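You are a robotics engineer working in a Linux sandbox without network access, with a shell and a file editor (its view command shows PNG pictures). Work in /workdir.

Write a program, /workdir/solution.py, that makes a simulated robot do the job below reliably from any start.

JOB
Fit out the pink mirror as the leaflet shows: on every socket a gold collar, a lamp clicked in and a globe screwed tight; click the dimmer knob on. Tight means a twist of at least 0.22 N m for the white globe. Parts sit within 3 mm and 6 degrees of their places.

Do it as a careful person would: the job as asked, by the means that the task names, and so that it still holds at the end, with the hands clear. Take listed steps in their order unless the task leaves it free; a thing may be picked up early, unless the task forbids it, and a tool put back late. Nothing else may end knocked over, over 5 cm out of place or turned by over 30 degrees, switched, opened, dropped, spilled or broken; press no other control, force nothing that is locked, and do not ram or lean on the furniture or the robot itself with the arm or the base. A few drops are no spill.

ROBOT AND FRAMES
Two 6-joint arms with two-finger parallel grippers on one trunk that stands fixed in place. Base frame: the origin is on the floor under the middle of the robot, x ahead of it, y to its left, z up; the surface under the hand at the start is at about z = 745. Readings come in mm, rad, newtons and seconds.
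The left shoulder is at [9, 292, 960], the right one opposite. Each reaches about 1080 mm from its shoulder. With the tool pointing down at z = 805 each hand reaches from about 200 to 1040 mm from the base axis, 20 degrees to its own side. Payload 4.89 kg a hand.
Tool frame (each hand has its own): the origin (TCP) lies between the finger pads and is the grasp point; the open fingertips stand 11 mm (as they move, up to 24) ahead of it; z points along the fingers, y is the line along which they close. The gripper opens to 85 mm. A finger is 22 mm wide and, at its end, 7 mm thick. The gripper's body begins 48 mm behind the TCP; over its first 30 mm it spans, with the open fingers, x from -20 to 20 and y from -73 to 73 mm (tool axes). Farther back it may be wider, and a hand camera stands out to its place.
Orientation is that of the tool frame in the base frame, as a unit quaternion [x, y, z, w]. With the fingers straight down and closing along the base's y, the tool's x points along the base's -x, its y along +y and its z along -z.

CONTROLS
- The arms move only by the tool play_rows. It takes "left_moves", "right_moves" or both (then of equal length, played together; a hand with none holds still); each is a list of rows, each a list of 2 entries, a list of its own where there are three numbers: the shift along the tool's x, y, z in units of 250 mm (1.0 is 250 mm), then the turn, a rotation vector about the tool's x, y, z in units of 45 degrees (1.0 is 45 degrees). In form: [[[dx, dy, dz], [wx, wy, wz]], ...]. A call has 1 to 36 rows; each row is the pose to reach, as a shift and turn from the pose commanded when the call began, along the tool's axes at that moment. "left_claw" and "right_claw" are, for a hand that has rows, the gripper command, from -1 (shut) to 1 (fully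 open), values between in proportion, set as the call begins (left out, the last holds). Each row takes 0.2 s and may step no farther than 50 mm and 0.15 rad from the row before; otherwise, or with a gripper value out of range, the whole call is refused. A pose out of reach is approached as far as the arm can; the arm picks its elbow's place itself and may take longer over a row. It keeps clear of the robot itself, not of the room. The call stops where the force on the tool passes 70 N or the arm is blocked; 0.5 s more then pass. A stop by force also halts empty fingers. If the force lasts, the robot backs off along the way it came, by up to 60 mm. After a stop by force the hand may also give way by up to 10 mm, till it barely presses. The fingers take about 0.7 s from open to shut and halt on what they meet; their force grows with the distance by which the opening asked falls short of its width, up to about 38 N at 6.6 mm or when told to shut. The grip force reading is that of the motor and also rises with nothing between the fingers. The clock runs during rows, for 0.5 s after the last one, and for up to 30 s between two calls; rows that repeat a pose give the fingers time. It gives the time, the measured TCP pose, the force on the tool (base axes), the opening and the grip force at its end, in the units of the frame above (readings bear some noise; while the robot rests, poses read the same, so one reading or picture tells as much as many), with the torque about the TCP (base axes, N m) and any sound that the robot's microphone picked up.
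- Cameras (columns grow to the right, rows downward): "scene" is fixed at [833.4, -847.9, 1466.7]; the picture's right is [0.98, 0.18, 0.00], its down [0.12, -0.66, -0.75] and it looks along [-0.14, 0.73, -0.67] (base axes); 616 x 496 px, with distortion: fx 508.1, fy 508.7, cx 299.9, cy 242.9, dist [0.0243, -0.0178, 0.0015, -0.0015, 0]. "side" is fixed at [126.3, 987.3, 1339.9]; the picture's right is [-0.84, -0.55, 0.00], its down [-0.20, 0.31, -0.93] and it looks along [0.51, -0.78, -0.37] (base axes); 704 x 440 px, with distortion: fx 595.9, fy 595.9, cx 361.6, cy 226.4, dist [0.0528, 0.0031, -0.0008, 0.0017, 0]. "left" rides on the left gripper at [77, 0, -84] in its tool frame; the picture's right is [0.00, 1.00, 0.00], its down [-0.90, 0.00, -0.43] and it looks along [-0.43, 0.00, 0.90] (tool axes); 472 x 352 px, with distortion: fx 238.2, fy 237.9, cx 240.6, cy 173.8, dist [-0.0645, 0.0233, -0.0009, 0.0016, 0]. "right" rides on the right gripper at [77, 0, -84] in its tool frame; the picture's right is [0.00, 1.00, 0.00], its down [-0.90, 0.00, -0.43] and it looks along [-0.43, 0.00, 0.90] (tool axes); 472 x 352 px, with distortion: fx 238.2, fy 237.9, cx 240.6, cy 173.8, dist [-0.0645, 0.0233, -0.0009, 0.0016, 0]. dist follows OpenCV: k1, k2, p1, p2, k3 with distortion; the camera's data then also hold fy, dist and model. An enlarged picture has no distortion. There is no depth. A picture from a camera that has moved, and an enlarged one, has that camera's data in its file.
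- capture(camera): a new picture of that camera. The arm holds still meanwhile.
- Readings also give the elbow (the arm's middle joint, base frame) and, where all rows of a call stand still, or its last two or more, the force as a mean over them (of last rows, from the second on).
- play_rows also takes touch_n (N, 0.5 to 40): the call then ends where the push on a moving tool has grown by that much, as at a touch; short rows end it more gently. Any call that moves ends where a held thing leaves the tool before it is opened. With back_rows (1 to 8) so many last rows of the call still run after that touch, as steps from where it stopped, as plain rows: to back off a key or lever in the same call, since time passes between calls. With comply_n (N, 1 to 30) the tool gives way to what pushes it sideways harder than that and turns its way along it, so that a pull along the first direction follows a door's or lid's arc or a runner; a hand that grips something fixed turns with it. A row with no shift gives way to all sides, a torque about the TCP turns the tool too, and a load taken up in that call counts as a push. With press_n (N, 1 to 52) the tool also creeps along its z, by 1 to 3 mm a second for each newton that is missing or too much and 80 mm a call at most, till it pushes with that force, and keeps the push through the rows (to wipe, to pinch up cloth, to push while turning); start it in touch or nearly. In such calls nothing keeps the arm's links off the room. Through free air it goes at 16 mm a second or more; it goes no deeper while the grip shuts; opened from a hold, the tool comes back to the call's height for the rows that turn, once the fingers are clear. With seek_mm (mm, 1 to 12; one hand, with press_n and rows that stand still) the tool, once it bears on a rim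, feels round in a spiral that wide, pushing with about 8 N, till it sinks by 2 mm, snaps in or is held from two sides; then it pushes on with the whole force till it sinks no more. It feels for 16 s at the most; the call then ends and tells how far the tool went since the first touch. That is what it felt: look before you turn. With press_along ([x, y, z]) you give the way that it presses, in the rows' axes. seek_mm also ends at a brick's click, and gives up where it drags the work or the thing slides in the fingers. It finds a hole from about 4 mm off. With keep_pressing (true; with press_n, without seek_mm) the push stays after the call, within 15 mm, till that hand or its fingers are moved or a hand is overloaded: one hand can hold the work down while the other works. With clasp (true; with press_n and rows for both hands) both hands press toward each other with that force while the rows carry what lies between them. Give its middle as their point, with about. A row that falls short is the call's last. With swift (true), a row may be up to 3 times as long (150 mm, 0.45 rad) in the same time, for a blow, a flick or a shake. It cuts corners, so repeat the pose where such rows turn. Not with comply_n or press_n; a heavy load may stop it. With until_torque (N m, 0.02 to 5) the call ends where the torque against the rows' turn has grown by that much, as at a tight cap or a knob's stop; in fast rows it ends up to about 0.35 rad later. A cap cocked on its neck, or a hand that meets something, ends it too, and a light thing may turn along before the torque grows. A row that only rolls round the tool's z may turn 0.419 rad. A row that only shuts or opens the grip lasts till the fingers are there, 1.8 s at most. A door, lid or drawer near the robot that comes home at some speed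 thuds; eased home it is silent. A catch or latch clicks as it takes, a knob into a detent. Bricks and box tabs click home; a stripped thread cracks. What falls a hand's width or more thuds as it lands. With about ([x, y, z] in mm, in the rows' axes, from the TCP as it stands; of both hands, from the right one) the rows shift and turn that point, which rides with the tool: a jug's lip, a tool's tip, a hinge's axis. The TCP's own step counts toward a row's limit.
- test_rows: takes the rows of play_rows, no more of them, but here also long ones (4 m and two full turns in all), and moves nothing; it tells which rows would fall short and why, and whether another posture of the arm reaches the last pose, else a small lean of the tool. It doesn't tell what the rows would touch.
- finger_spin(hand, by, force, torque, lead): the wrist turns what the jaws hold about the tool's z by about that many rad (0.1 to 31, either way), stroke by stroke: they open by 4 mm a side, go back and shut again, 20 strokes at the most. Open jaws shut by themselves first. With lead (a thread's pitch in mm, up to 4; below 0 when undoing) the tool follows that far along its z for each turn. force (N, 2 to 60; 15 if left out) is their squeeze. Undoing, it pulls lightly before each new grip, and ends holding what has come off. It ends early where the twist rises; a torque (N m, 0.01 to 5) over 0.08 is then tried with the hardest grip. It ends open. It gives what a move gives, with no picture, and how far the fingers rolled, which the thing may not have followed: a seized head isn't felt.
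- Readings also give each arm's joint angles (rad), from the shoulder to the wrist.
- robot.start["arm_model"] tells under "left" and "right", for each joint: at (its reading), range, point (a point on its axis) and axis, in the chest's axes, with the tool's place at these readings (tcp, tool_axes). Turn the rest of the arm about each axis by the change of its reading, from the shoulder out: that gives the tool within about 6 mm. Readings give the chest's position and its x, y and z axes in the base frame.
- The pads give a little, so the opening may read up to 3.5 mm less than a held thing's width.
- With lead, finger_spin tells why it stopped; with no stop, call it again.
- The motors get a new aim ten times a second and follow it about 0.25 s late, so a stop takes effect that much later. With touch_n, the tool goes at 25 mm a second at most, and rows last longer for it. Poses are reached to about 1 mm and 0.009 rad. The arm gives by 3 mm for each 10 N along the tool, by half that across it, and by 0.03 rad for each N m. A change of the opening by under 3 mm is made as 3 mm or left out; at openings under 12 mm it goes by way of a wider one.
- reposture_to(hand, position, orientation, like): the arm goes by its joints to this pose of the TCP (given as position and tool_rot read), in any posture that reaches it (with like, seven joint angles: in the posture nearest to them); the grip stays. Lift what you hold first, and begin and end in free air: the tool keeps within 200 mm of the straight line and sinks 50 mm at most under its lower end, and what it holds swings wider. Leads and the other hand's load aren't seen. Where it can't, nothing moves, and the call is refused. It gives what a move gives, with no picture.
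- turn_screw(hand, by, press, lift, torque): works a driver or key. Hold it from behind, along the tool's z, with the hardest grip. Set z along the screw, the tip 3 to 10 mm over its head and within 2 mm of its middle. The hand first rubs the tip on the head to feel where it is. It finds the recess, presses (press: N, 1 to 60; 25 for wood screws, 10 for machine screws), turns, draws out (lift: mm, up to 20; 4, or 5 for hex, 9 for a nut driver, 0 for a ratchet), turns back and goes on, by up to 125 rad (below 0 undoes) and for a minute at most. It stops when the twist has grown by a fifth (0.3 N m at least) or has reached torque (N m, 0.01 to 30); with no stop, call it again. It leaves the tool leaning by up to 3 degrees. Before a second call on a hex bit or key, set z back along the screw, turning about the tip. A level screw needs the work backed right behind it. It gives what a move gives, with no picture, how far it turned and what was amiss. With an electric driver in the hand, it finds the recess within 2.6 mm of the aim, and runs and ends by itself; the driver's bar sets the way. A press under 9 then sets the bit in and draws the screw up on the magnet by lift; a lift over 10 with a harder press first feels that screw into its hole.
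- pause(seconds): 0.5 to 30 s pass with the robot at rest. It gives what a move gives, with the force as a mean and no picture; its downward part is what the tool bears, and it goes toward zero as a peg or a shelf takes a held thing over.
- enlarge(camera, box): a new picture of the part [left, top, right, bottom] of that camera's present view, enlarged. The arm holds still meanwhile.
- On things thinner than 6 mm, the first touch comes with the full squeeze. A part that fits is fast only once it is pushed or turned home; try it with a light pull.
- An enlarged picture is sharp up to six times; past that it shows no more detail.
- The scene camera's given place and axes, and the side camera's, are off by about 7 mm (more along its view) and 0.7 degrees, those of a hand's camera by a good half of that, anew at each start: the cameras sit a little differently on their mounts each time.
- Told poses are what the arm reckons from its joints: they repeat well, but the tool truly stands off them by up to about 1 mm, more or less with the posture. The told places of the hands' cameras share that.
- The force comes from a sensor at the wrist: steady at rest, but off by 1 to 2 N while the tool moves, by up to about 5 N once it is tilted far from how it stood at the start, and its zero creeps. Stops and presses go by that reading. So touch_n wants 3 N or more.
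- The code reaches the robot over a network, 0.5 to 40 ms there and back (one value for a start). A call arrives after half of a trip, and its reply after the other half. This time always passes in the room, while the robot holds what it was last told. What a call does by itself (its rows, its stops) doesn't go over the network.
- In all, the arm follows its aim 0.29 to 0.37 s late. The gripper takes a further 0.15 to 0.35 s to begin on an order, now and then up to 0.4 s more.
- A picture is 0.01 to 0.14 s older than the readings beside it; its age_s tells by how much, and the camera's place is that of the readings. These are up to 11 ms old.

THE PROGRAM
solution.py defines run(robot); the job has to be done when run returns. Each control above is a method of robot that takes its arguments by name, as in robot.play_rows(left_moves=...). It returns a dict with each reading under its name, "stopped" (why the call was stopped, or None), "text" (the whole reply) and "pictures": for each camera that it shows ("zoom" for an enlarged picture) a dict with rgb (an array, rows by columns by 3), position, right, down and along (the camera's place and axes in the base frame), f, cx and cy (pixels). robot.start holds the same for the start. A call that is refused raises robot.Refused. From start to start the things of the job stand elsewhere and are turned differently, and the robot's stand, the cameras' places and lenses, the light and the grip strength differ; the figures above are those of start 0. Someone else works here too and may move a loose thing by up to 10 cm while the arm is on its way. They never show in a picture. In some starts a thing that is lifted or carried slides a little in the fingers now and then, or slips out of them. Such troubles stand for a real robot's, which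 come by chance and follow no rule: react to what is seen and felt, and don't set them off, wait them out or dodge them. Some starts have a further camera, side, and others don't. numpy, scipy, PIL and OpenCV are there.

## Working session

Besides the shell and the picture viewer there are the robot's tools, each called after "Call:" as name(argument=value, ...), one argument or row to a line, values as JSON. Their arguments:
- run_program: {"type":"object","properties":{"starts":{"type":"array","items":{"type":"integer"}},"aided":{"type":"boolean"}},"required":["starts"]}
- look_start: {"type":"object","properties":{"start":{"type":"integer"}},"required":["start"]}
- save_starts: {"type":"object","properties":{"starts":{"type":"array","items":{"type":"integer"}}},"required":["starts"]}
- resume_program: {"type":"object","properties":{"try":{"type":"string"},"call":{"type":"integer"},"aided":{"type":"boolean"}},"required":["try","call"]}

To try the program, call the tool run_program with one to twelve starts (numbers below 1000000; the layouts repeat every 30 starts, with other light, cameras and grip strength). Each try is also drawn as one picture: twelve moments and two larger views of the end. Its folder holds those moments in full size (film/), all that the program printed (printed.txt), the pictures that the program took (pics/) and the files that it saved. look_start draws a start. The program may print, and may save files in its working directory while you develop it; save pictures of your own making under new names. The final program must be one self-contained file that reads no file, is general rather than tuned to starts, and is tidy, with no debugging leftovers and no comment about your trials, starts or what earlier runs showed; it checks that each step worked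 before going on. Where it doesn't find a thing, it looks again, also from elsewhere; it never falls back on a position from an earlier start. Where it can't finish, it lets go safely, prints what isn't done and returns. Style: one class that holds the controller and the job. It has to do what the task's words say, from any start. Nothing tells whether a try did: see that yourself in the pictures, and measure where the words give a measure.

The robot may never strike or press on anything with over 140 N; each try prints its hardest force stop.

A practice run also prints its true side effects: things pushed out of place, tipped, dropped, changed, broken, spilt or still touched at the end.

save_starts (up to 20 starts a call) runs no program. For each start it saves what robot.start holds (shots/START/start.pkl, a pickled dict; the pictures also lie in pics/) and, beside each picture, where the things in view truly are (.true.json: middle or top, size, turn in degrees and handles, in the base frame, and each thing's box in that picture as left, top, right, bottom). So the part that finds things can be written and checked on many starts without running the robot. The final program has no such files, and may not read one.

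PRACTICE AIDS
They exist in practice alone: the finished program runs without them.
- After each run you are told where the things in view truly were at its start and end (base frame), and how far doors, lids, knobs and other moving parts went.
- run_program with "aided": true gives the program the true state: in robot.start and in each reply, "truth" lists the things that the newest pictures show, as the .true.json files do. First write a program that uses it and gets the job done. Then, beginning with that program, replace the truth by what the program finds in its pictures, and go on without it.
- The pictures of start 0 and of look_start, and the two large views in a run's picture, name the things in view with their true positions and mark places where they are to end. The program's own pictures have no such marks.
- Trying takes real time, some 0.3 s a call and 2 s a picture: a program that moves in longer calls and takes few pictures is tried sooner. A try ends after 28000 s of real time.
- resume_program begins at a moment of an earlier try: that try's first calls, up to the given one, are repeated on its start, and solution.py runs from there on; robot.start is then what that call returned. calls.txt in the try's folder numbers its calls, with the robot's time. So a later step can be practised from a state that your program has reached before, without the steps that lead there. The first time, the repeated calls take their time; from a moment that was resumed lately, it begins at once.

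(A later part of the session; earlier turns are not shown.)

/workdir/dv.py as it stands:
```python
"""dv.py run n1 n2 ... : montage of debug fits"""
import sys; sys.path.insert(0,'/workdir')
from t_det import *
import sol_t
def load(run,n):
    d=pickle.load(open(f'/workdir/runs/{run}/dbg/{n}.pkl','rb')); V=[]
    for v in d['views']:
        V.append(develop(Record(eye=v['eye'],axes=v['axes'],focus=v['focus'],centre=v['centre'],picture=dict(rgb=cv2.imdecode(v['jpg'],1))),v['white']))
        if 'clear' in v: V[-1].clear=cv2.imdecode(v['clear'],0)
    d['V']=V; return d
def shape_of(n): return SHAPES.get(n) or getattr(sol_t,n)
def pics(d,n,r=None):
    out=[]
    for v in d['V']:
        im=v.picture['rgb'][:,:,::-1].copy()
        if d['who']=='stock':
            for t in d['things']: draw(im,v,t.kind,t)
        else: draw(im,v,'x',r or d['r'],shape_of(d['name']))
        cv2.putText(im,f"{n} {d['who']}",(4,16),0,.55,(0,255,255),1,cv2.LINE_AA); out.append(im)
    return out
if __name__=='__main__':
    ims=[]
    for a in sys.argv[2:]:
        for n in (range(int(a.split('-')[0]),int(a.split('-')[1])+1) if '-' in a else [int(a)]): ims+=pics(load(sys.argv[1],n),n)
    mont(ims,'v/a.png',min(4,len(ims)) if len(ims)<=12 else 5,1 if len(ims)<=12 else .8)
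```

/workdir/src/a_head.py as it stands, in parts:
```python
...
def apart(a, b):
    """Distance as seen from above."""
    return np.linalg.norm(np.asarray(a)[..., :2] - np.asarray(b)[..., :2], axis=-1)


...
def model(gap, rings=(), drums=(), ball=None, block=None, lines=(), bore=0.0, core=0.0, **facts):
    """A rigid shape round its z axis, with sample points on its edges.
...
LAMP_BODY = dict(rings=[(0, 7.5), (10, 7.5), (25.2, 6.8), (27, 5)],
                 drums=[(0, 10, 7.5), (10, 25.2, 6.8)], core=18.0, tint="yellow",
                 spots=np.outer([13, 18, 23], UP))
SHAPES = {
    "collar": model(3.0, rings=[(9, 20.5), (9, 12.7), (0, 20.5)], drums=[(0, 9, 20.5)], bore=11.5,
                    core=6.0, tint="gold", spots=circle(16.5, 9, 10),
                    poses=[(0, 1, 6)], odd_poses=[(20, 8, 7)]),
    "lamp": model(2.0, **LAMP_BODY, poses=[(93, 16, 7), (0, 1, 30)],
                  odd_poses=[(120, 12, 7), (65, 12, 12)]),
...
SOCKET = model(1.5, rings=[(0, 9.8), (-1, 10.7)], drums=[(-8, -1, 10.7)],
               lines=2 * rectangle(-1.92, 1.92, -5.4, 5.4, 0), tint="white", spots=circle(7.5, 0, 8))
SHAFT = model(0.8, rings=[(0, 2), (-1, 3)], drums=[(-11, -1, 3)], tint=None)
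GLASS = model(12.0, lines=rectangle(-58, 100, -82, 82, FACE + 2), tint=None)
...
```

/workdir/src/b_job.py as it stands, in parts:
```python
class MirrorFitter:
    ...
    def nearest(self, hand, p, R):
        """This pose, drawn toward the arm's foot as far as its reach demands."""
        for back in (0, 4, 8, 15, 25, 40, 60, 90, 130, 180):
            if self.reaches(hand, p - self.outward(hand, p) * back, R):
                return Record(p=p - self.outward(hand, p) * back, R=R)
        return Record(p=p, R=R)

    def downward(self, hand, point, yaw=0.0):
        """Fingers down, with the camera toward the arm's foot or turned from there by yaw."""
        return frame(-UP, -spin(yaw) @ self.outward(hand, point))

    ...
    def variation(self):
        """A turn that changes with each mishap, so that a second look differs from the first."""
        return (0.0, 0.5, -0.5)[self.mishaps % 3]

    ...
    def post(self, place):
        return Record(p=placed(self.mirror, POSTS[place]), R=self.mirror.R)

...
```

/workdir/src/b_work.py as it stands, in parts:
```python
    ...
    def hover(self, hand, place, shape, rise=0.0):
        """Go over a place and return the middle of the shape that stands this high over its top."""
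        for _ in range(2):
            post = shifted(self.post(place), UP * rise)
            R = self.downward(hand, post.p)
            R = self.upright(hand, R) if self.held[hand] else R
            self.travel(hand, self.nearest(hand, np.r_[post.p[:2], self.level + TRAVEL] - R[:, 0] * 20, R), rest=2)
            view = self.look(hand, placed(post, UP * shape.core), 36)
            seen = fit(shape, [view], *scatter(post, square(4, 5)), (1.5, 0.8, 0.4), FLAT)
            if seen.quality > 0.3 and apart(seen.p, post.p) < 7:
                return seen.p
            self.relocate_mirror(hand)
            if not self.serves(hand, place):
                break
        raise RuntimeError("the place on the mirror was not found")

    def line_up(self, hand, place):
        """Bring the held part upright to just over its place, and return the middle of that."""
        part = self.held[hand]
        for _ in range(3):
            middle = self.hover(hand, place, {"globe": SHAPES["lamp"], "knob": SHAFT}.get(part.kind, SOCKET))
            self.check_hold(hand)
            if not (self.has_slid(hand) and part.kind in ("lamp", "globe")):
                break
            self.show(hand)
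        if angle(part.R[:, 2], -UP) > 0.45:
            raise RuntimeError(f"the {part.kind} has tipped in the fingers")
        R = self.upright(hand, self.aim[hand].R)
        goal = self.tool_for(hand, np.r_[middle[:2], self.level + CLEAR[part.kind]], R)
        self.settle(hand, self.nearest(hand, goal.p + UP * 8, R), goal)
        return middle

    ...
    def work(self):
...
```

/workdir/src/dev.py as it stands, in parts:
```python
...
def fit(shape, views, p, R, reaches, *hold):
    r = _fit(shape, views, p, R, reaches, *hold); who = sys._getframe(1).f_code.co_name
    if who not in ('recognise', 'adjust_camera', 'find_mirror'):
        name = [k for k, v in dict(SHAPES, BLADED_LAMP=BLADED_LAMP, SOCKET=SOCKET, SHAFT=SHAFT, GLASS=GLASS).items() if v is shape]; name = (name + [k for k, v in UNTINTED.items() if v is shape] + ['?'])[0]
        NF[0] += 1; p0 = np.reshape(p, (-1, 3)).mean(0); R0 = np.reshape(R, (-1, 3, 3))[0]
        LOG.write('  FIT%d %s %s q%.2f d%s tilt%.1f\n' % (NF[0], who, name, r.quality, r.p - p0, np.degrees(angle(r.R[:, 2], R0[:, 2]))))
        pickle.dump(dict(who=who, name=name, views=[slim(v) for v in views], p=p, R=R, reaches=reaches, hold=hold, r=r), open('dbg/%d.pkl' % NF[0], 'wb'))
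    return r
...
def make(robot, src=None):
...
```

```bash
cd /workdir; grep -v 'travel\|STOCK\|park' runs/014_start2/log.txt | cut -c1-175 | sed -n '6,400p' | sed 's/ r[0-9.]* / /; s/force on the tool changed.*/touch/; s/torque grew by.*/TORQUE/' | head -150
```

```text
  #44 t50.1 feel<touch_level r n11 touch_n=5 p[633.7, -116.7, 827.7] F[0.2, 0.0, 1.2] T0.02 w0.0/25 q-0.21 row 9 (right) touch
  #45 t51.0 touch_level<calibrate r n1  p[633.3, -116.7, 857.6] F[0.2, 0.1, -0.1] T-0.02 w0.0/28 q-0.21  
@t51 cal right [-1.  -4.9  2.1] [-0.3 -0.3 -0.1] 753.4000000000001 [762.4 -61.8 753.4] 79.10396471497714
@t86 places {'collar': [1, 0], 'lamp': [1, 0], 'globe': [1, 0], 'knob': [6]}
@t86 fit_one collar vacant [1, 0] known 6 ck 86.1
  #73 t94.3 feel<pull_mirror r n11 touch_n=5 p[634.7, -116.6, 818.1] F[0.7, -0.9, 1.0] T0.0 w69.9/0 q-0.20  
  #74 t96.4 set_grip<pull_mirror r n1 claw=-1.0 p[634.5, -116.2, 818.1] F[-0.6, 1.0, 0.9] T0.0 w21.3/35 q-0.20  
  #75 t99.3 pull_mirror r n11 touch_n=35 p[618.0, -124.5, 818.5] F[8.2, 2.9, 0.0] T-0.04 w21.3/34 q-0.20  
  #76 t101.2 set_grip<let_go r n1 claw=-0.19 p[618.0, -124.5, 818.5] F[0.9, 0.2, 0.2] T0.0 w34.8/0 q-0.20  
  #77 t102.4 let_go<pull_mirror r n3  p[615.8, -124.7, 878.6] F[0.0, -0.2, 0.0] T-0.01 w34.8/0 q-0.21  
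@t106 fit_one collar vacant [1, 0] known 6 ck 106.4
@t110 pick collar [806.8 110.3 759.3] tilt 0 right fit cost -0.3 lean 0 open 54 place 1
  FIT14 pick collar q0.75 d[0.2 0.1 0. ] tilt0.1
  #88 t115.8 feel<pick r n10 touch_n=5 p[806.7, 109.9, 777.2] F[0.6, -0.1, 0.3] T0.0 w54.3/0 q-0.05  
  #89 t117.9 set_grip<close_on r n1 claw=-1.0 p[806.6, 110.1, 777.4] F[0.6, -0.5, 2.8] T-0.01 w40.8/35 q-0.05  
  #90 t118.8 pick<pick r n1  p[806.9, 110.3, 821.2] F[0.1, -0.1, -0.4] T0.0 w40.8/34 q-0.05  
@t119 held right [-0.5 -0.  24.1] axis [ -0.1   0.2 -57.3] blade -150
@t119 install right 1 ck 118.8
  FIT15 hover SOCKET q0.69 d[2.3 2.3 0. ] tilt0.0
  FIT16 see_held collar q0.72 d[ 0.5 -0.7  0.2] tilt0.3
@t121 held right [-0.6 -0.9 23.7] axis [  0.1   0.5 -57.3] blade -150
  #94 t122.7 settle<line_up r n5  p[872.8, -12.1, 830.5] F[0.3, -0.3, 1.1] T0.0 w40.8/34 q-0.15  
@t123 middle [873.7 -12.5 803.4] off [2.3 2.3 0. ]
  short 23.3
  #95 t124.7 feel<lower r n6 touch_n=5 p[872.5, -12.2, 806.9] F[0.4, 0.0, 1.0] T0.02 w40.8/34 q-0.15 row 6 (right) touch
  short -0.3
  #96 t126.2 set_grip<let_go r n1 claw=0.27 p[872.5, -12.2, 806.9] F[0.2, -0.1, 0.4] T0.02 w54.0/0 q-0.15  
  #97 t127.3 let_go<seat_collar r n2  p[873.3, -12.4, 852.2] F[0.4, -0.1, 0.2] T0.01 w54.0/0 q-0.15  
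  FIT17 is_on collar q0.74 d[-0.3  0.2  0. ] tilt0.0
@t127 DONE
@t127 fit_one collar vacant [0] known 5 ck 127.3
@t138 pick collar [812.7 174.4 760. ] tilt 0 left fit cost -0.3 lean 0 open 54 place 0
  FIT19 pick collar q0.63 d[-0.3 -0.  -0. ] tilt0.1
  #106 t142.7 feel<pick l n10 touch_n=5 p[812.1, 174.4, 778.8] F[0.5, 0.2, 0.9] T0.01 w54.3/0 q-0.12  
  #107 t144.8 set_grip<close_on l n1 claw=-1.0 p[812.1, 174.3, 779.0] F[0.2, 0.0, 3.3] T0.01 w40.8/34 q-0.12  
  #108 t145.6 pick<pick l n1  p[811.7, 174.4, 823.0] F[-0.2, 0.8, -0.8] T-0.01 w40.8/34 q-0.12  
@t146 held left [-0.4  0.  25. ] axis [  0.1  -0.1 -57.3] blade 165
@t146 install left 0 ck 145.6
  FIT20 hover SOCKET q0.73 d[0.8 1.3 0. ] tilt0.0
  FIT21 see_held collar q0.75 d[ 0.1 -1.2 -1.8] tilt0.7
@t148 held left [-1.1 -0.9 26.7] axis [  0.7   0.2 -57.3] blade 165
  #112 t149.9 settle<line_up l n5  p[645.3, 29.6, 835.3] F[0.3, 0.4, 0.7] T0.01 w40.8/34 q-0.19  
@t150 middle [646.2  28.7 803.4] off [0.8 1.3 0. ]
  short 25.2
  #113 t151.8 feel<lower l n6 touch_n=5 p[646.0, 29.6, 808.7] F[-0.2, 0.4, 3.3] T0.0 w40.8/34 q-0.19  
  short -1.4
  #114 t153.0 set_grip<let_go l n1 claw=0.27 p[646.0, 29.6, 806.7] F[0.3, 0.2, 0.7] T0.01 w54.0/0 q-0.19  
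  #115 t154.1 let_go<seat_collar l n2  p[646.2, 28.9, 852.3] F[0.3, -0.1, -0.2] T-0.01 w54.0/0 q-0.19  
  FIT22 is_on collar q0.59 d[-0.4 -0.1 -0. ] tilt0.0
@t154 DONE
@t154 fit_one lamp vacant [1, 0] known 6 ck 154.1
@t159 pick lamp [604.6 141.5 751.1] tilt 92 left pass cost -0.1 lean 0 open 28 place 1
  FIT24 pick lamp q0.56 d[-0.2  0.1  0. ] tilt0.2
  #123 t164.3 feel<pick l n10 touch_n=5 p[585.9, 141.2, 770.2] F[0.2, 0.1, 0.5] T0.01 w28.5/0 q0.25  
  #124 t165.6 set_grip<close_on l n1 claw=-1.0 p[585.8, 141.2, 770.0] F[0.2, -0.1, 0.4] T0.01 w14.7/34 q0.25  
  #125 t166.4 pick<pick l n1  p[586.1, 141.4, 814.8] F[-0.1, 0.2, -0.1] T-0.01 w14.7/34 q0.25  
@t166 held left [-0.6 -0.  18.3] axis [-57.3   0.2   1.9] blade 6
  #127 t173.6 hand_over r n13 claw=-0.29 p[568.9, -65.4, 953.2] F[0.2, -1.0, -0.7] T-0.05 w30.0/0 q0.13  
  FIT25 see_held lamp q0.56 d[-1.3 -0.5  0.9] tilt2.9
  #130 t175.2 settle<hand_over r n4  p[568.7, -26.3, 916.3] F[0.1, -0.5, -0.1] T-0.04 w30.0/0 q0.18  
  #131 t176.3 settle<hand_over r n2  p[569.2, -27.7, 916.5] F[0.6, -0.5, -0.2] T-0.01 w30.0/0 q0.17  
  #132 t177.7 set_grip<close_on r n1 claw=-1.0 p[569.3, -27.6, 916.8] F[0.2, 0.6, 1.0] T-0.05 w13.5/35 q0.17  
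  #133 t179.0 set_grip<hand_over l n1 claw=-0.18 p[568.4, 13.3, 900.9] F[1.0, 1.7, 0.4] T-0.09 w35.1/0 q-1.31  
  #134 t180.9 hand_over l n3 claw=1.0 p[568.6, 35.8, 922.5] F[0.6, 1.2, -0.1] T-0.06 w85.2/0 q-1.37  
  FIT26 see_held lamp q0.50 d[ 0.5 -1.  -1.2] tilt1.4
  FIT27 gauge_for_fitting BLADED_LAMP q0.61 d[ 0.1 -0.  -0. ] tilt1.4
@t181 held right [-0.3 -2.3 37.6] axis [  1.2   1.1 -57.3] blade 109
@t181 install right 1 ck 180.9
  FIT28 hover SOCKET q0.63 d[2.1 2.2 0. ] tilt0.0
@t188 OFFSET TEST
  FIT29 see_held lamp q0.38 d[-1.6 -1.4 -0. ] tilt2.0
@t188 held right [ 0.8 -0.5 37.7] axis [  2.9   0.1 -57.2] blade 109
  #141 t190.2 settle<line_up r n5  p[872.8, -7.9, 852.4] F[0.3, 0.3, 0.1] T-0.01 w13.5/35 q-1.38  
@t190 middle [874.  -10.5 803.4] off [2.5 4.3 0. ]
  short 11.4
  #142 t191.7 feel<lower r n8 touch_n=5 p[873.1, -8.0, 850.6] F[0.0, 0.5, 1.1] T0.0 w13.5/35 q-1.38 row 5 (right) touch
  short 9.6
  #143 t194.7 press<click_in r n12 press_n=25 p[872.6, -7.6, 845.7] F[-2.2, -0.8, 23.7] T-0.02 w13.5/35 q-1.38  
  #144 t195.6 press<click_in r n1  p[872.7, -7.6, 845.7] F[-0.2, 0.0, 15.1] T-0.01 w13.5/35 q-1.38  
  #145 t200.9 press<click_in r n12 press_n=32 seek_mm=3 p[873.0, -10.5, 837.7] F[-0.9, 0.4, 3.4] T0.0 w13.5/35 q-1.38 row 12 (right hand): it sank and bears again, or is
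  #146 t201.8 press<click_in r n1  p[873.0, -10.5, 837.7] F[0.7, 0.5, 1.5] T-0.01 w13.5/35 q-1.38  
  #147 t203.3 set_grip<let_go r n1 claw=-0.25 p[873.0, -10.5, 837.8] F[0.6, 0.6, 0.6] T0.0 w32.1/0 q-1.38  
  #148 t204.3 let_go<click_in r n2  p[865.6, -11.9, 882.8] F[0.1, -0.1, 0.4] T0.0 w32.1/0 q-1.38  
@t204 DONE
@t204 fit_one lamp vacant [0] known 5 ck 204.3
@t213 pick lamp [724.7 254.5 782.8] tilt 0 left fit cost -0.3 lean 0 open 26 place 0
  FIT31 pick lamp q0.68 d[-0.3  0.1  0. ] tilt0.2
  #156 t218.5 feel<pick l n10 touch_n=5 p[724.9, 254.8, 801.4] F[-0.4, 0.1, 0.6] T0.01 w26.7/0 q-0.22  
  #157 t220.0 set_grip<close_on l n1 claw=-1.0 p[724.9, 254.8, 801.4] F[0.2, 0.2, 0.5] T0.01 w13.5/35 q-0.22  
  #158 t220.9 pick<pick l n1  p[724.5, 254.8, 846.5] F[0.2, 0.3, -0.5] T0.0 w13.5/35 q-0.22  
@t221 held left [ 0.4  0.  36.6] axis [  0.2  -0.  -57.3] blade 165
  #160 t227.2 show r n17 claw=1.0 p[568.9, -39.4, 926.8] F[-0.5, -0.4, -0.2] T-0.09 w85.2/0 q-1.37  
  FIT32 see_held lamp q0.51 d[ 1.  -1.6 -0.7] tilt1.5
  FIT33 gauge_for_fitting BLADED_LAMP q0.60 d[-0.1  0.1  0.6] tilt1.1
@t227 held left [-0.6 -0.6 37.8] axis [  1.2   1.  -57.3] blade 76
@t227 install left 0 ck 227.2
  FIT34 hover SOCKET q0.71 d[0.8 1.1 0. ] tilt0.0
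  FIT35 see_held lamp q0.58 d[-0.7 -1.5 -0. ] tilt0.6
@t235 held left [-2.4 -0.6 37.8] axis [  0.9   0.5 -57.3] blade 76
  #167 t236.7 settle<line_up l n5  p[647.4, 30.3, 851.8] F[0.4, 0.4, 0.4] T0.01 w13.5/34 q-1.60  
@t237 middle [646.1  28.5 803.4] off [0.8 1.1 0. ]
  short 10.6
  #168 t238.3 feel<lower l n7 touch_n=5 p[647.3, 30.5, 847.0] F[0.2, 0.2, 0.8] T0.0 w13.5/34 q-1.60 row 6 (left) touch
  short 5.8
  #169 t241.4 press<click_in l n12 press_n=25 p[646.8, 29.7, 838.0] F[-5.5, 1.0, 22.6] T0.03 w13.2/35 q-1.60  ['heard: snap']
  #170 t242.3 press<click_in l n1  p[646.9, 29.8, 838.0] F[-3.4, -0.7, 11.6] T0.02 w13.2/34 q-1.60  
  #171 t244.2 set_grip<let_go l n1 claw=-0.25 p[646.9, 29.7, 838.0] F[0.1, 0.4, 0.3] T0.02 w32.1/0 q-1.60  
  #172 t245.2 let_go<click_in l n2  p[646.2, 30.3, 878.3] F[0.4, 0.0, -0.3] T-0.01 w32.1/0 q-1.60  
@t245 DONE
@t245 fit_one globe vacant [1, 0] known 6 ck 245.2
@t255 pick globe [ 775.4 -290.7  784.5] tilt 0 right fit cost -0.3 lean 0 open 57 place 1
  FIT37 pick globe q0.90 d[ 0.2 -0.1  0. ] tilt0.0
  #180 t259.9 feel<pick r n10 touch_n=5 p[776.0, -291.2, 793.8] F[0.8, 0.1, 0.5] T-0.01 w57.3/0 q-0.27  
  #181 t261.8 set_grip<close_on r n1 claw=-1.0 p[776.0, -291.2, 794.0] F[0.8, 0.2, 0.5] T-0.01 w42.9/34 q-0.27  
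  #182 t262.7 pick<pick r n1  p[776.1, -291.4, 839.1] F[0.1, 0.0, -0.7] T-0.02 w42.9/34 q-0.27  
@t263 held right [ 0.6  0.1 40. ] axis [ -0.4  -0.2 -57.3] blade -165
@t263 install right 1 ck 262.7
  FIT38 hover lamp q0.35 d[ 2.5  2.  -0. ] tilt0.0
  FIT39 see_held globe q0.71 d[ 0.3 -1.1 -0.5] tilt0.3
@t266 held right [ 0.8 -1.1 40.5] axis [ -0.6   0.1 -57.3] blade -165
  #186 t267.1 settle<line_up r n4  p[873.7, -11.5, 875.0] F[-0.1, -0.4, 1.1] T-0.01 w42.9/34 q-0.15  
@t267 middle [874.  -12.8 803.4] off [ 2.5  2.  -0. ]
  short 41.8
  #187 t269.6 feel<lower r n9 touch_n=5 p[873.6, -11.8, 839.0] F[-0.6, 0.4, 1.5] T-0.01 w42.9/34 q-0.15 row 9 (right) touch
  short 5.8
  #188 t270.8 set_grip<regrip r n1 claw=0.32 p[873.5, -11.8, 839.0] F[-0.2, 0.5, 0.9] T0.01 w56.4/0 q-0.15  
  #189 t271.7 regrip<screw_tight r n1  p[873.5, -12.6, 834.9] F[0.7, -0.5, 0.6] T-0.01 w56.4/0 q-0.15  
  #190 t273.8 roll<regrip r n7  p[873.7, -12.3, 835.5] F[-0.5, 0.0, 0.7] T0.0 w56.4/0 q-2.85  
  #191 t276.1 set_grip<regrip r n1 claw=-0.09 p[873.9, -12.0, 836.2] F[3.0, 3.4, 1.0] T-0.03 w44.1/20 q-2.85  
  #192 t278.4 roll<screw_tight r n7 until_torque=0.2 p[872.7, -12.2, 835.2] F[-2.3, -0.1, 1.6] T0.04 w44.1/20 q0.01  
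  #193 t280.4 roll<screw_tight r n7 until_torque=0.2 p[873.2, -12.0, 834.3] F[-4.7, 0.8, 1.4] T0.02 w44.1/19 q2.85  
  #194 t282.1 set_grip<regrip r n1 claw=0.32 p[873.1, -12.0, 834.2] F[0.0, 0.4, 0.5] T-0.01 w56.4/0 q2.85  
  #195 t283.0 regrip<screw_tight r n1  p[874.4, -12.2, 835.1] F[-0.1, 0.6, -0.1] T-0.01 w56.4/0 q2.85  
  #196 t285.2 roll<regrip r n7  p[874.1, -12.5, 835.5] F[0.0, -0.2, 0.5] T0.0 w56.4/0 q-0.00  
  #197 t287.4 roll<regrip r n7  p[874.0, -12.4, 836.6] F[0.1, -0.4, 0.8] T0.0 w56.4/0 q-2.85  
  #198 t289.3 set_grip<regrip r n1 claw=-0.09 p[874.0, -12.0, 837.0] F[3.0, 3.1, 1.2] T-0.03 w44.4/21 q-2.85  
  #199 t291.4 roll<screw_tight r n7 until_torque=0.2 p[872.4, -12.3, 836.1] F[-5.3, -1.9, 1.9] T0.04 w44.4/20 q-0.00  
  #200 t293.5 roll<screw_tight r n7 until_torque=0.2 p[873.8, -11.8, 835.1] F[-0.3, 2.6, 0.2] T0.03 w44.1/20 q2.85  
  #201 t294.6 set_grip<regrip r n1 claw=0.32 p[874.3, -13.1, 834.8] F[-0.2, -0.2, 0.0] T-0.02 w56.1/0 q2.85  
  #202 t295.4 regrip<screw_tight r n1  p[874.3, -13.0, 835.0] F[-0.2, -0.2, 0.1] T-0.02 w56.1/0 q2.85  
  #203 t297.5 roll<regrip r n7  p[873.8, -12.6, 835.3] F[0.3, -0.1, 0.5] T0.0 w56.1/0 q0.00  
  #204 t299.6 roll<regrip r n7  p[873.3, -12.3, 836.3] F[-0.2, -0.3, -0.2] T-0.01 w56.1/0 q-2.85  
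  #205 t300.8 set_grip<regrip r n1 claw=-0.09 p[873.3, -11.9, 836.7] F[-3.5, -0.1, 0.0] T-0.01 w44.4/23 q-2.85  
  #206 t302.9 roll<screw_tight r n7 until_torque=0.2 p[872.9, -12.1, 835.8] F[-2.3, 1.6, 0.0] T0.04 w44.4/24 q-0.01  
  #207 t305.0 roll<screw_tight r n7 until_torque=0.2 p[873.6, -12.1, 834.9] F[-4.4, -0.7, 0.6] T0.03 w44.4/23 q2.85  
  #208 t306.7 set_grip<regrip r n1 claw=0.32 p[873.6, -12.0, 834.9] F[0.1, -0.7, 0.3] T0.0 w56.1/0 q2.85  
  #209 t307.5 regrip<screw_tight r n1  p[873.5, -12.0, 834.9] F[0.4, -0.9, 0.5] T0.0 w56.1/0 q2.85  
  #210 t309.6 roll<regrip r n7  p[874.0, -12.4, 835.8] F[0.1, 0.2, 0.4] T-0.01 w56.1/0 q-0.01  
  #211 t311.8 roll<regrip r n7  p[874.1, -12.1, 837.0] F[0.4, -0.4, 0.8] T0.01 w56.1/0 q-2.85  
  #212 t313.9 set_grip<regrip r n1 claw=-0.09 p[874.0, -11.8, 837.1] F[1.1, -0.2, 3.0] T0.0 w44.7/21 q-2.85  
```

```bash
cd /workdir; cat > lg.sh <<'EOF'
#!/bin/bash
# lg.sh RUN from_t to_t [extra grep -v]
awk -v a=$2 -v b=$3 '{ if (match($0,/t[0-9]+\.?[0-9]* r/)) { t=substr($0,RSTART+1,RLENGTH-3)+0 } if (t>=a && t<=b) print }' runs/$1/log.txt | grep -v "${4:-ZZZZ}" | sed 's/ r[0-9.]* / /; s/force on the tool changed.*as/touch/; s/torque grew by.*com/TORQUE/; s/, / /g; s/  */ /g' | cut -c1-${W:-200}
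EOF
chmod +x lg.sh; ./lg.sh 014_start2 314 600 'travel\|STOCK\|park\|regrip\|let_go'
```

```text
 #213 t317.0 roll<screw_tight r n15 until_torque=0.2 p[873.4 -12.4 835.6] F[0.9 1.6 1.0] T-0.28 w42.9/19 q-0.65 row 13 (right) torque grew by the amount asked; the co 
 #214 t318.3 roll<tighten r n3 p[873.4 -12.4 835.6] F[0.5 0.0 1.0] T0.35 w42.3/18 q-0.63 
 #215 t319.6 roll<tighten r n3 p[873.4 -12.4 835.6] F[0.0 0.0 1.1] T0.42 w42.9/19 q-0.59 
 FIT40 is_on globe q0.89 d[ 0.2 -0. 0. ] tilt0.0
@t322 DONE
@t322 fit_one globe vacant [0] known 5 ck 321.9
@t328 pick globe [ 931.7 -393.8 775.5] tilt 75 right pass cost 1.5 lean 12 open 57 place 0
 FIT42 pick globe q0.43 d[ 0.8 0.2 -0. ] tilt0.4
 #225 t336.8 feel<pick r n10 touch_n=5 p[932.7 -395.1 784.8] F[0.3 -0.3 0.8] T-0.02 w57.3/0 q-2.63 
 #226 t338.9 set_grip<close_on r n1 claw=-1.0 p[932.7 -395.0 785.2] F[0.3 0.1 3.6] T-0.02 w44.1/34 q-2.63 
 #227 t339.8 pick<pick r n1 p[932.8 -395.0 829.3] F[0.6 0.2 0.5] T0.0 w44.1/34 q-2.63 
@t340 held right [31.5 0. 11.5] axis [-57.2 -0. -3.4] blade -169
 #229 t346.5 hand_over l n13 claw=0.46 p[568.6 65.1 956.5] F[0.5 1.7 0.0] T-0.03 w62.1/0 q0.14 
 FIT43 see_held globe q0.45 d[ 0.3 4. -4.8] tilt11.2
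 #232 t348.1 settle<hand_over l n4 p[569.0 26.2 917.7] F[0.5 1.5 0.3] T-0.02 w62.1/0 q0.26 
 #233 t350.2 set_grip<close_on l n1 claw=-1.0 p[569.1 26.7 917.8] F[0.6 2.5 0.2] T-0.03 w42.9/34 q0.26 
 #234 t351.7 set_grip<hand_over r n1 claw=0.51 p[568.6 15.3 918.7] F[0.4 -0.4 -0.4] T0.0 w64.8/0 q-1.23 
 #235 t353.0 hand_over r n3 claw=1.0 p[568.4 -15.4 951.1] F[0.2 0.2 -0.1] T-0.04 w85.2/0 q-1.30 
 FIT44 see_held globe q0.42 d[ 0.4 0.2 -0.8] tilt1.3
@t353 held left [-1.1 -0. 39.8] axis [ 1.3 -0.3 -57.3] blade 90
@t353 install left 0 ck 353.0
 FIT45 hover lamp q0.50 d[ 1.1 1.3 -0. ] tilt0.0
 FIT46 see_held globe q0.68 d[-0.1 -1. 0. ] tilt0.4
@t359 held left [-1.5 -0.9 39.8] axis [ 1.2 0.1 -57.3] blade 90
 #242 t360.4 settle<line_up l n4 p[646.0 28.9 874.3] F[0.0 0.3 0.6] T0.02 w42.9/35 q-0.20 
 #243 t361.5 settle<line_up l n2 p[646.4 29.9 875.5] F[-0.2 0.0 0.4] T0.0 w42.9/34 q-0.19 
@t362 middle [646.5 28.7 803.4] off [ 1.1 1.3 -0. ]
 short 43.0
 #244 t364.1 feel<lower l n10 touch_n=5 p[646.5 29.8 837.6] F[-0.2 0.3 1.1] T0.02 w42.9/34 q-0.19 row 10 (left) touch 
 short 5.1
 #249 t372.6 roll<screw_tight l n7 until_torque=0.2 p[646.7 29.5 834.7] F[0.4 0.5 0.1] T0.04 w43.2/20 q-0.00 
 #250 t374.6 roll<screw_tight l n7 until_torque=0.2 p[646.8 29.3 833.8] F[3.8 1.1 0.2] T0.05 w43.2/20 q-2.85 
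 #256 t384.3 roll<screw_tight l n7 until_torque=0.2 p[646.6 29.1 835.6] F[3.2 -1.0 0.2] T0.04 w42.9/16 q-0.00 
 #257 t386.3 roll<screw_tight l n7 until_torque=0.2 p[646.6 29.4 834.8] F[0.1 0.5 0.4] T0.04 w42.9/16 q-2.85 
 #263 t396.2 roll<screw_tight l n7 until_torque=0.2 p[646.6 29.5 836.0] F[0.3 0.4 2.5] T0.05 w42.9/16 q-0.00 
 #264 t398.2 roll<screw_tight l n7 until_torque=0.2 p[646.6 29.3 835.0] F[0.8 -0.1 2.6] T0.04 w42.9/16 q-2.85 
 #270 t408.7 roll<screw_tight l n15 until_torque=0.2 p[646.4 29.2 836.0] F[0.3 -0.1 0.3] T-0.17 w42.3/20 q0.96 row 12 (left) TORQUE 
 #271 t410.0 roll<tighten l n3 p[646.4 29.2 836.0] F[0.4 0.0 -0.2] T0.26 w42.3/18 q0.93 
 #272 t411.2 roll<tighten l n3 p[646.4 29.3 836.0] F[0.3 0.0 0.1] T0.35 w42.3/17 q0.88 
 #273 t412.5 roll<tighten l n3 p[646.5 29.3 836.0] F[-0.2 0.7 0.4] T0.41 w42.9/17 q0.83 
 FIT47 is_on globe q0.77 d[-0.3 -0.1 -0. ] tilt0.0
@t415 DONE
@t415 fit_one knob vacant [6] known 1 ck 414.9
@t422 pick knob [ 641.1 -365.7 763.1] tilt 0 right fit cost -0.3 lean 0 open 38 place 6
 FIT49 pick knob q0.63 d[-0.1 0. -0. ] tilt0.0
 #284 t427.6 feel<pick r n10 touch_n=5 p[639.6 -365.1 782.6] F[0.2 -0.2 0.1] T0.0 w38.1/0 q-0.14 
 #285 t428.9 set_grip<close_on r n1 claw=-1.0 p[639.6 -365.1 782.5] F[0.3 0.0 0.4] T0.01 w24.9/35 q-0.14 
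 #286 t429.9 pick<pick r n1 p[639.2 -365.2 827.9] F[0.0 0.3 -0.3] T-0.01 w24.9/35 q-0.14 
@t430 held right [-1.3 0. 27.4] axis [ -0.2 -0. -57.3] blade -180
@t430 install right 6 ck 429.9
 FIT50 hover SHAFT q0.60 d[1.9 0.6 0. ] tilt0.0
 FIT51 see_held knob q0.69 d[-1.8 -1.5 0.8] tilt1.4
@t433 held right [ 0.9 -0.8 26.4] axis [ -1.6 -0.2 -57.3] blade -180
@t433 SLID
 #290 t434.4 settle<line_up r n5 p[728.9 -151.6 826.4] F[0.3 0.1 0.7] T0.0 w24.9/35 q-0.18 
 #291 t435.4 settle<line_up r n2 p[730.1 -152.0 825.3] F[0.3 -0.8 0.9] T0.02 w24.9/35 q-0.19 
@t435 middle [ 730.4 -153.3 795.4] off [1.9 0.6 0. ]
 short 14.5
 #292 t436.8 feel<lower r n9 touch_n=5 p[729.8 -152.1 824.4] F[0.5 -0.4 0.8] T0.02 w24.9/35 q-0.19 row 4 (right) touch 
 short 13.6
 #293 t439.9 press<click_in r n12 press_n=25 p[729.7 -152.8 809.7] F[-4.9 -2.5 23.8] T0.05 w24.3/35 q-0.19 ['heard: snap']
 #294 t440.7 press<click_in r n1 p[729.8 -152.8 809.7] F[-2.2 -1.7 13.9] T0.04 w24.3/35 q-0.19 
@t444 DONE
 FIT52 hover globe q0.68 d[ 0.8 1.5 -0. ] tilt0.0
@t456 TORQUE TEST 0
 #304 t457.7 set_grip l n1 claw=0.32 p[648.5 30.4 835.8] F[0.3 -0.1 0.0] T0.01 w56.4/0 q2.85 
 #305 t459.0 roll l n3 p[648.5 30.3 835.9] F[0.8 0.2 -0.2] T0.01 w56.4/0 q1.85 
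 #306 t460.4 set_grip l n1 claw=-0.25 p[647.0 30.5 836.2] F[-4.1 2.1 1.8] T0.04 w44.7/35 q1.85 
 #307 t461.5 roll l n2 p[647.0 30.5 836.2] F[-4.3 2.3 2.8] T-0.25 w44.7/35 q1.90 
 #308 t462.6 roll l n2 p[647.0 30.5 836.2] F[-4.2 2.6 3.8] T-0.14 w44.7/34 q1.94 
 #309 t463.6 roll l n2 p[647.0 30.5 836.3] F[-4.5 2.5 4.0] T-0.1 w44.7/34 q2.00 
 #310 t464.7 roll l n2 p[647.0 30.4 836.3] F[-4.4 2.6 3.6] T-0.08 w44.7/35 q2.05 
 #311 t465.8 roll l n2 p[647.1 30.4 836.3] F[-4.2 2.2 3.3] T-0.02 w44.7/35 q2.10 
 #312 t466.9 roll l n2 p[647.1 30.4 836.4] F[-4.3 2.4 3.4] T-0.02 w44.7/35 q2.15 
 #313 t467.9 roll l n2 p[647.1 30.4 836.4] F[-3.8 2.0 3.4] T-0.03 w44.7/35 q2.20 
 #314 t469.0 roll l n2 p[647.1 30.3 836.4] F[-4.7 3.1 3.4] T-0.02 w44.7/35 q2.25 
 #315 t470.1 roll l n2 p[647.1 30.3 836.4] F[-4.9 2.6 3.7] T-0.02 w44.7/35 q2.30 
 #316 t471.2 roll l n2 p[647.1 30.2 836.4] F[-4.2 2.9 3.1] T-0.02 w44.7/35 q2.35 
 #317 t472.2 roll l n2 p[647.1 30.2 836.4] F[-4.4 2.4 3.6] T-0.03 w44.7/34 q2.40 
 #318 t473.3 roll l n2 p[647.1 30.2 836.4] F[-4.1 2.7 3.4] T-0.03 w44.7/35 q2.45 
 FIT53 hover globe q0.81 d[2.8 2.1 0. ] tilt0.0
@t490 TORQUE TEST 1
 #328 t491.1 roll r n2 p[873.4 -12.3 836.3] F[0.8 0.5 0.7] T0.4 w44.7/35 q-2.82 
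 #329 t492.2 roll r n2 p[873.7 -12.3 836.3] F[-1.4 -4.3 2.3] T0.45 w44.1/35 q-2.77 
 #330 t493.2 roll r n2 p[873.8 -12.3 836.3] F[0.7 -0.5 0.9] T0.44 w44.1/35 q-2.72 
 #331 t494.3 roll r n2 p[873.8 -12.4 836.2] F[0.4 0.1 0.2] T0.48 w44.7/34 q-2.67 
 #332 t495.4 roll r n2 p[873.8 -12.4 836.2] F[0.5 0.9 -0.1] T0.4 w44.4/35 q-2.62 
 #333 t496.4 roll r n2 p[873.2 -12.3 836.1] F[-2.6 0.5 0.5] T0.23 w44.1/34 q-2.56 
 #334 t497.5 roll r n2 p[873.3 -12.3 836.1] F[0.8 0.2 0.3] T0.17 w43.5/34 q-2.52 
 #335 t498.6 roll r n2 p[873.3 -12.3 836.2] F[0.3 0.3 0.3] T0.16 w43.2/32 q-2.46 
 #336 t499.7 roll r n2 p[873.2 -12.2 836.1] F[-0.4 -0.2 0.9] T0.37 w42.3/32 q-2.42 
 #337 t500.7 roll r n2 p[873.1 -12.2 836.1] F[-0.6 0.5 0.3] T0.64 w42.9/32 q-2.37 
 #338 t501.8 roll r n2 p[873.1 -12.1 836.1] F[-0.1 0.1 1.1] T0.75 w43.2/32 q-2.33 
 #339 t502.9 roll r n2 p[873.1 -12.1 836.1] F[0.2 -0.5 0.7] T0.83 w43.2/32 q-2.29 
```

View /workdir/runs/014_start2/film.png

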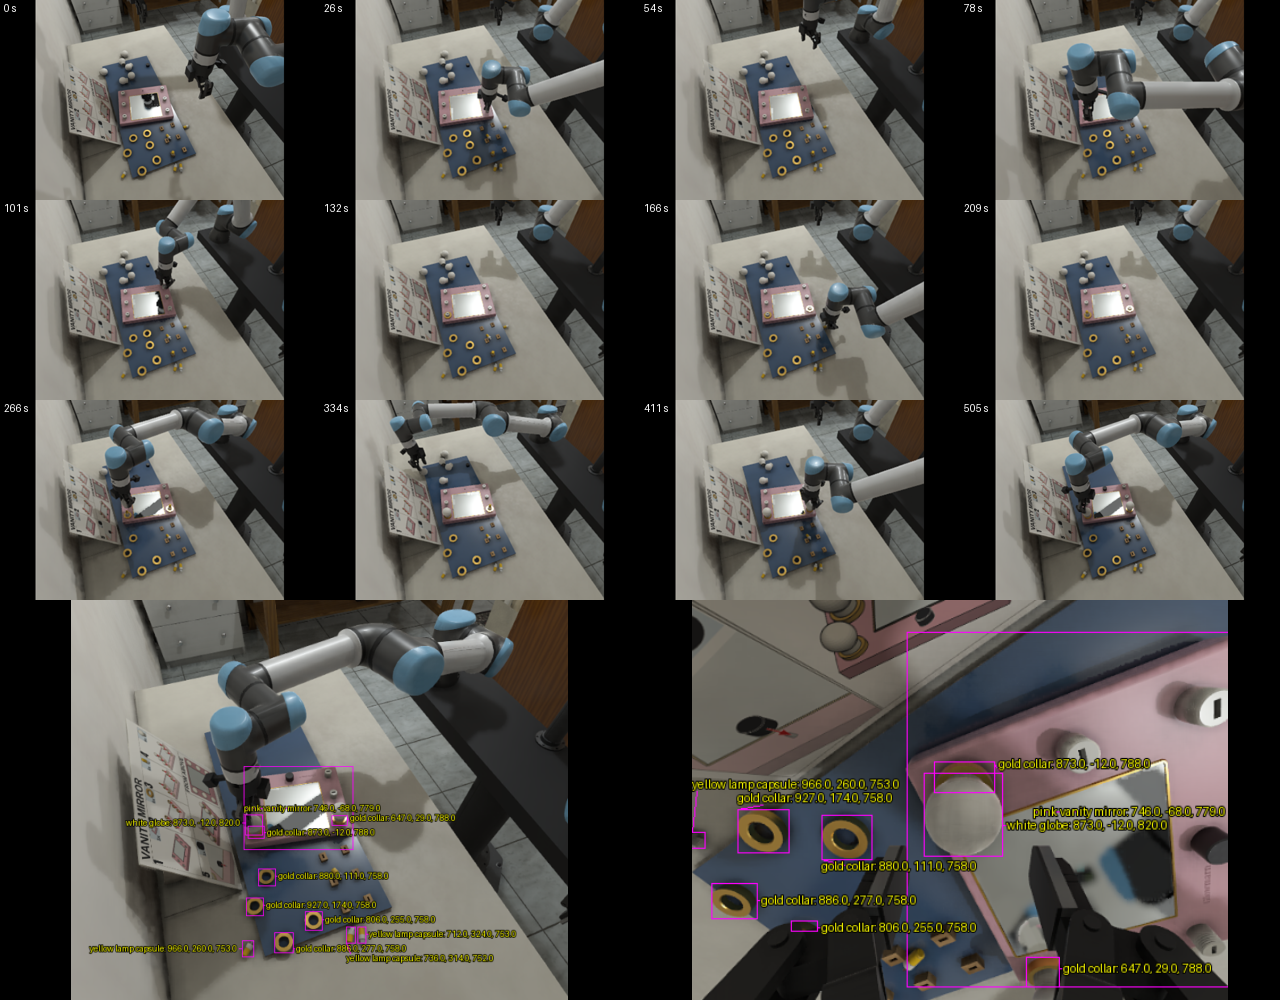

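```bash
cd /workdir; grep '#145' runs/014_start2/log.txt | cut -c150-; python3 dv.py 014_start2 38 45 29 35 41 42 43 27 33 51
```

```text
ank and bears again, or is held from tw ['right hand out of reach, approached as far as the arm can: row 12 (row 12: joint 3 at its end (1 is at the shoulder); short by 0.0 mm and 0.0 rad)', 'the right tool went since the first touch: [0.1, -3.0, -8.1]', 'heard: snap']
```

View /workdir/v/a.png

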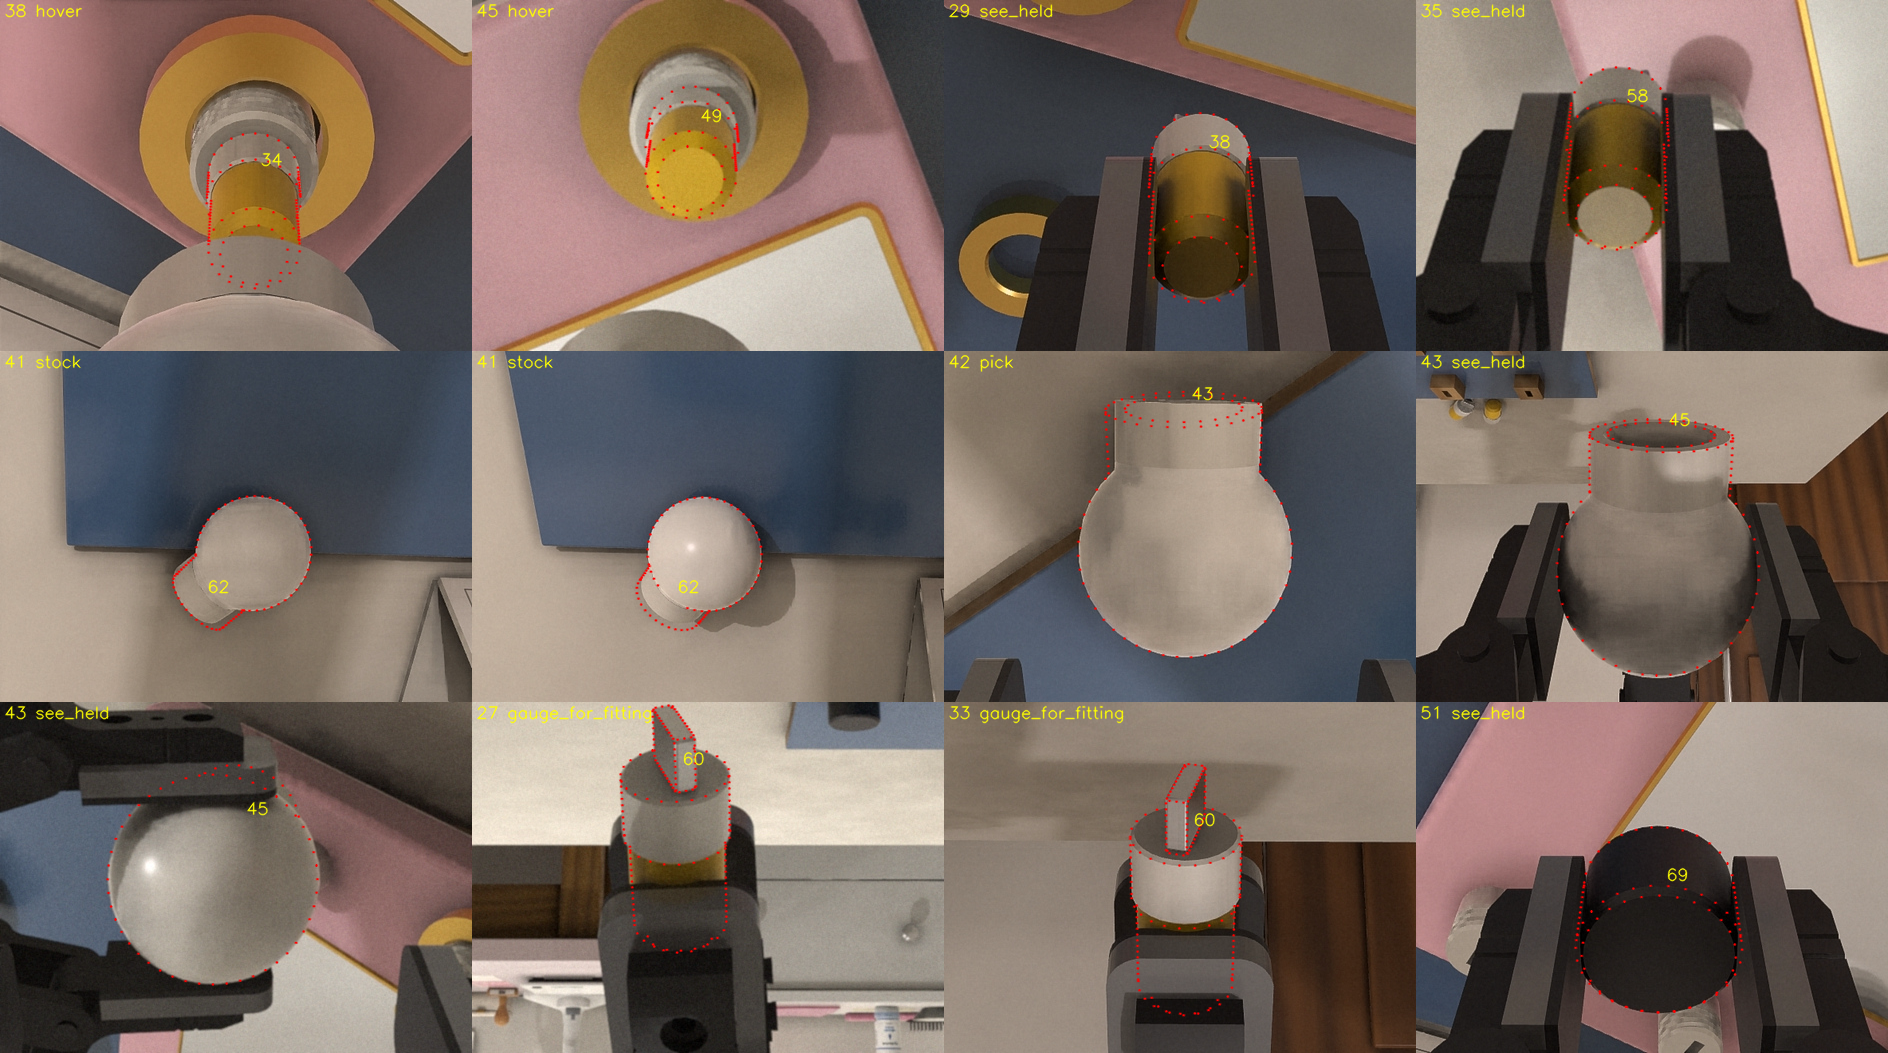

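```bash
cd /workdir; cat > ed.py <<'EOF'
H,J,W,D='src/a_head.py','src/b_job.py','src/b_work.py','src/dev.py'
def sub(path, old, new):
    s=open(path).read()
    assert s.count(old)==1, (path, s.count(old), old[:70])
    open(path,'w').write(s.replace(old,new))
EOF
python3 - <<'EOF'
from ed import *
sub(H,'''SHAFT = model(''','''LAMP_ON_SOCKET = model(2.0, rings=LAMP_BODY["rings"] + [(0, 9.8), (-1, 10.7)],
                       drums=LAMP_BODY["drums"] + [(-8, -1, 10.7)], core=10.0, tint="yellow",
                       spots=LAMP_BODY["spots"])
SHAFT = model(''')
sub(J,"for back in (0, 4, 8, 15, 25, 40, 60, 90, 130, 180):","for back in (0, 4, 8, 14, 20, 26, 33, 42, 60, 90, 130, 180):")
sub(W,'''            R = self.downward(hand, post.p)
            R = self.upright''','''            R = self.downward(hand, post.p, 1.3 * (shape is LAMP_ON_SOCKET) + self.variation())
            R = self.upright''')
sub(W,'''            if seen.quality > 0.3 and apart(seen.p, post.p) < 7:
                return seen.p
''','''            if seen.quality > 0.3 and apart(seen.p, post.p) < 7:
                self.mirror.p = self.mirror.p + (seen.p - post.p) * [0.5, 0.5, 0]
                return seen.p
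''')
sub(W,'{"globe": SHAPES["lamp"], "knob": SHAFT}','{"globe": LAMP_ON_SOCKET, "knob": SHAFT}')
sub(D,"SOCKET=SOCKET,","SOCKET=SOCKET, LAMP_ON_SOCKET=LAMP_ON_SOCKET,")
EOF
cat > src/d_full.py <<'EOF'
def run(robot):
    j = make(robot); j.work(); print('sim', j.now['t'], 'real', round(time.time() - j.T0), 'mishaps', j.mishaps)
EOF
python3 build.py dev d_full; python3 -c "import solution" && rm -rf dbg ck log.txt
```

```text
(no output)
```

Call:
run_program(
  starts=[33],
)

```text
start 33: the program ran to its end; ended at 1012 s after 636 calls; force stops 0; side effects: none; picture: runs/015_start33/film.png
truly, at the start (base frame, mm): pink vanity mirror middle [655.0, -40.0, 779.0], turned -90.0 degrees; gold collar middle [811.0, 337.0, 758.0], turned 94.0 degrees; gold collar middle [823.0, 239.0, 758.0], turned -132.0 degrees; gold collar middle [780.0, 161.0, 758.0], turned -90.0 degrees; gold collar middle [673.0, 317.0, 758.0], turned 94.0 degrees; gold collar middle [741.0, 239.0, 758.0], turned 81.0 degrees; gold collar middle [684.0, 171.0, 758.0], turned -111.0 degrees; yellow lamp capsule middle [625.0, 305.0, 774.0], turned -90.0 degrees; white globe middle [760.0, -240.0, 781.0], turned -90.0 degrees; yellow lamp capsule middle [628.0, 344.0, 760.0], turned 96.0 degrees; white globe middle [749.0, -482.0, 766.0], turned 117.0 degrees; yellow lamp capsule middle [631.0, 275.0, 761.0], turned 139.0 degrees; white globe middle [748.0, -364.0, 775.0], turned 154.0 degrees; yellow lamp capsule middle [499.0, 104.0, 752.0], turned -174.0 degrees; white globe middle [675.0, -240.0, 781.0], turned -90.0 degrees; yellow lamp capsule middle [550.0, 383.0, 752.0], turned -57.0 degrees
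truly, at the end (base frame, mm): pink vanity mirror middle [655.0, -40.0, 779.0], turned -90.0 degrees; gold collar middle [656.0, 75.0, 788.0], turned 64.0 degrees; gold collar middle [655.0, -155.0, 788.0], turned -161.0 degrees; gold collar middle [733.0, -155.0, 788.0], turned -115.0 degrees; gold collar middle [576.0, 75.0, 788.0], turned 72.0 degrees; gold collar middle [577.0, -155.0, 788.0], turned 49.0 degrees; gold collar middle [733.0, 76.0, 788.0], turned -120.0 degrees; yellow lamp capsule middle [733.0, 75.0, 814.0], turned -91.0 degrees; white globe middle [760.0, -240.0, 781.0], turned -90.0 degrees; yellow lamp capsule middle [655.0, -155.0, 814.0], turned 90.0 degrees; white globe middle [749.0, -482.0, 766.0], turned 117.0 degrees; yellow lamp capsule middle [476.0, 258.0, 752.0], turned 170.0 degrees; white globe middle [748.0, -364.0, 775.0], turned 154.0 degrees; yellow lamp capsule middle [655.0, 75.0, 814.0], turned 95.0 degrees; white globe middle [675.0, -240.0, 781.0], turned -90.0 degrees; yellow lamp capsule middle [733.0, -155.0, 814.0], turned -87.0 degrees
Mishap: the lamp is not where it was
Mishap: the lamp is not where it was
Mishap: the lamp is not where it was
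Mishap: the lamp is not where it was
Mishap: the lamp is not where it was
Mishap: the lamp is not where it was
Mishap: the lamp is not where it was
Mishap: the lamp is not where it was
Mishap: the lamp is not where it was
Mishap: the lamp is no longer there
Mishap: the lamp is not where it was
Mishap: the lamp is no longer there
Mishap: the lamp is not where it was
Mishap: the lamp is not where it was
Mishap: the lamp is not where it was
Mishap: the lamp is not where it was
Mishap: the lamp is not where it was
Mishap: the lamp is no longer there
Mishap: the lamp is no longer there
Mishap: the lamp is no longer there
Mishap: the lamp is not where it was
Mishap: the lamp is no longer there
Mishap: the lamp is no longer there
Not done: 0 collar(s), 2 lamp(s), 6 globe(s), 1 knob(s) still to fit, 0 globe(s) not tight.
sim 1011.5 real 1191 mishaps 23
```

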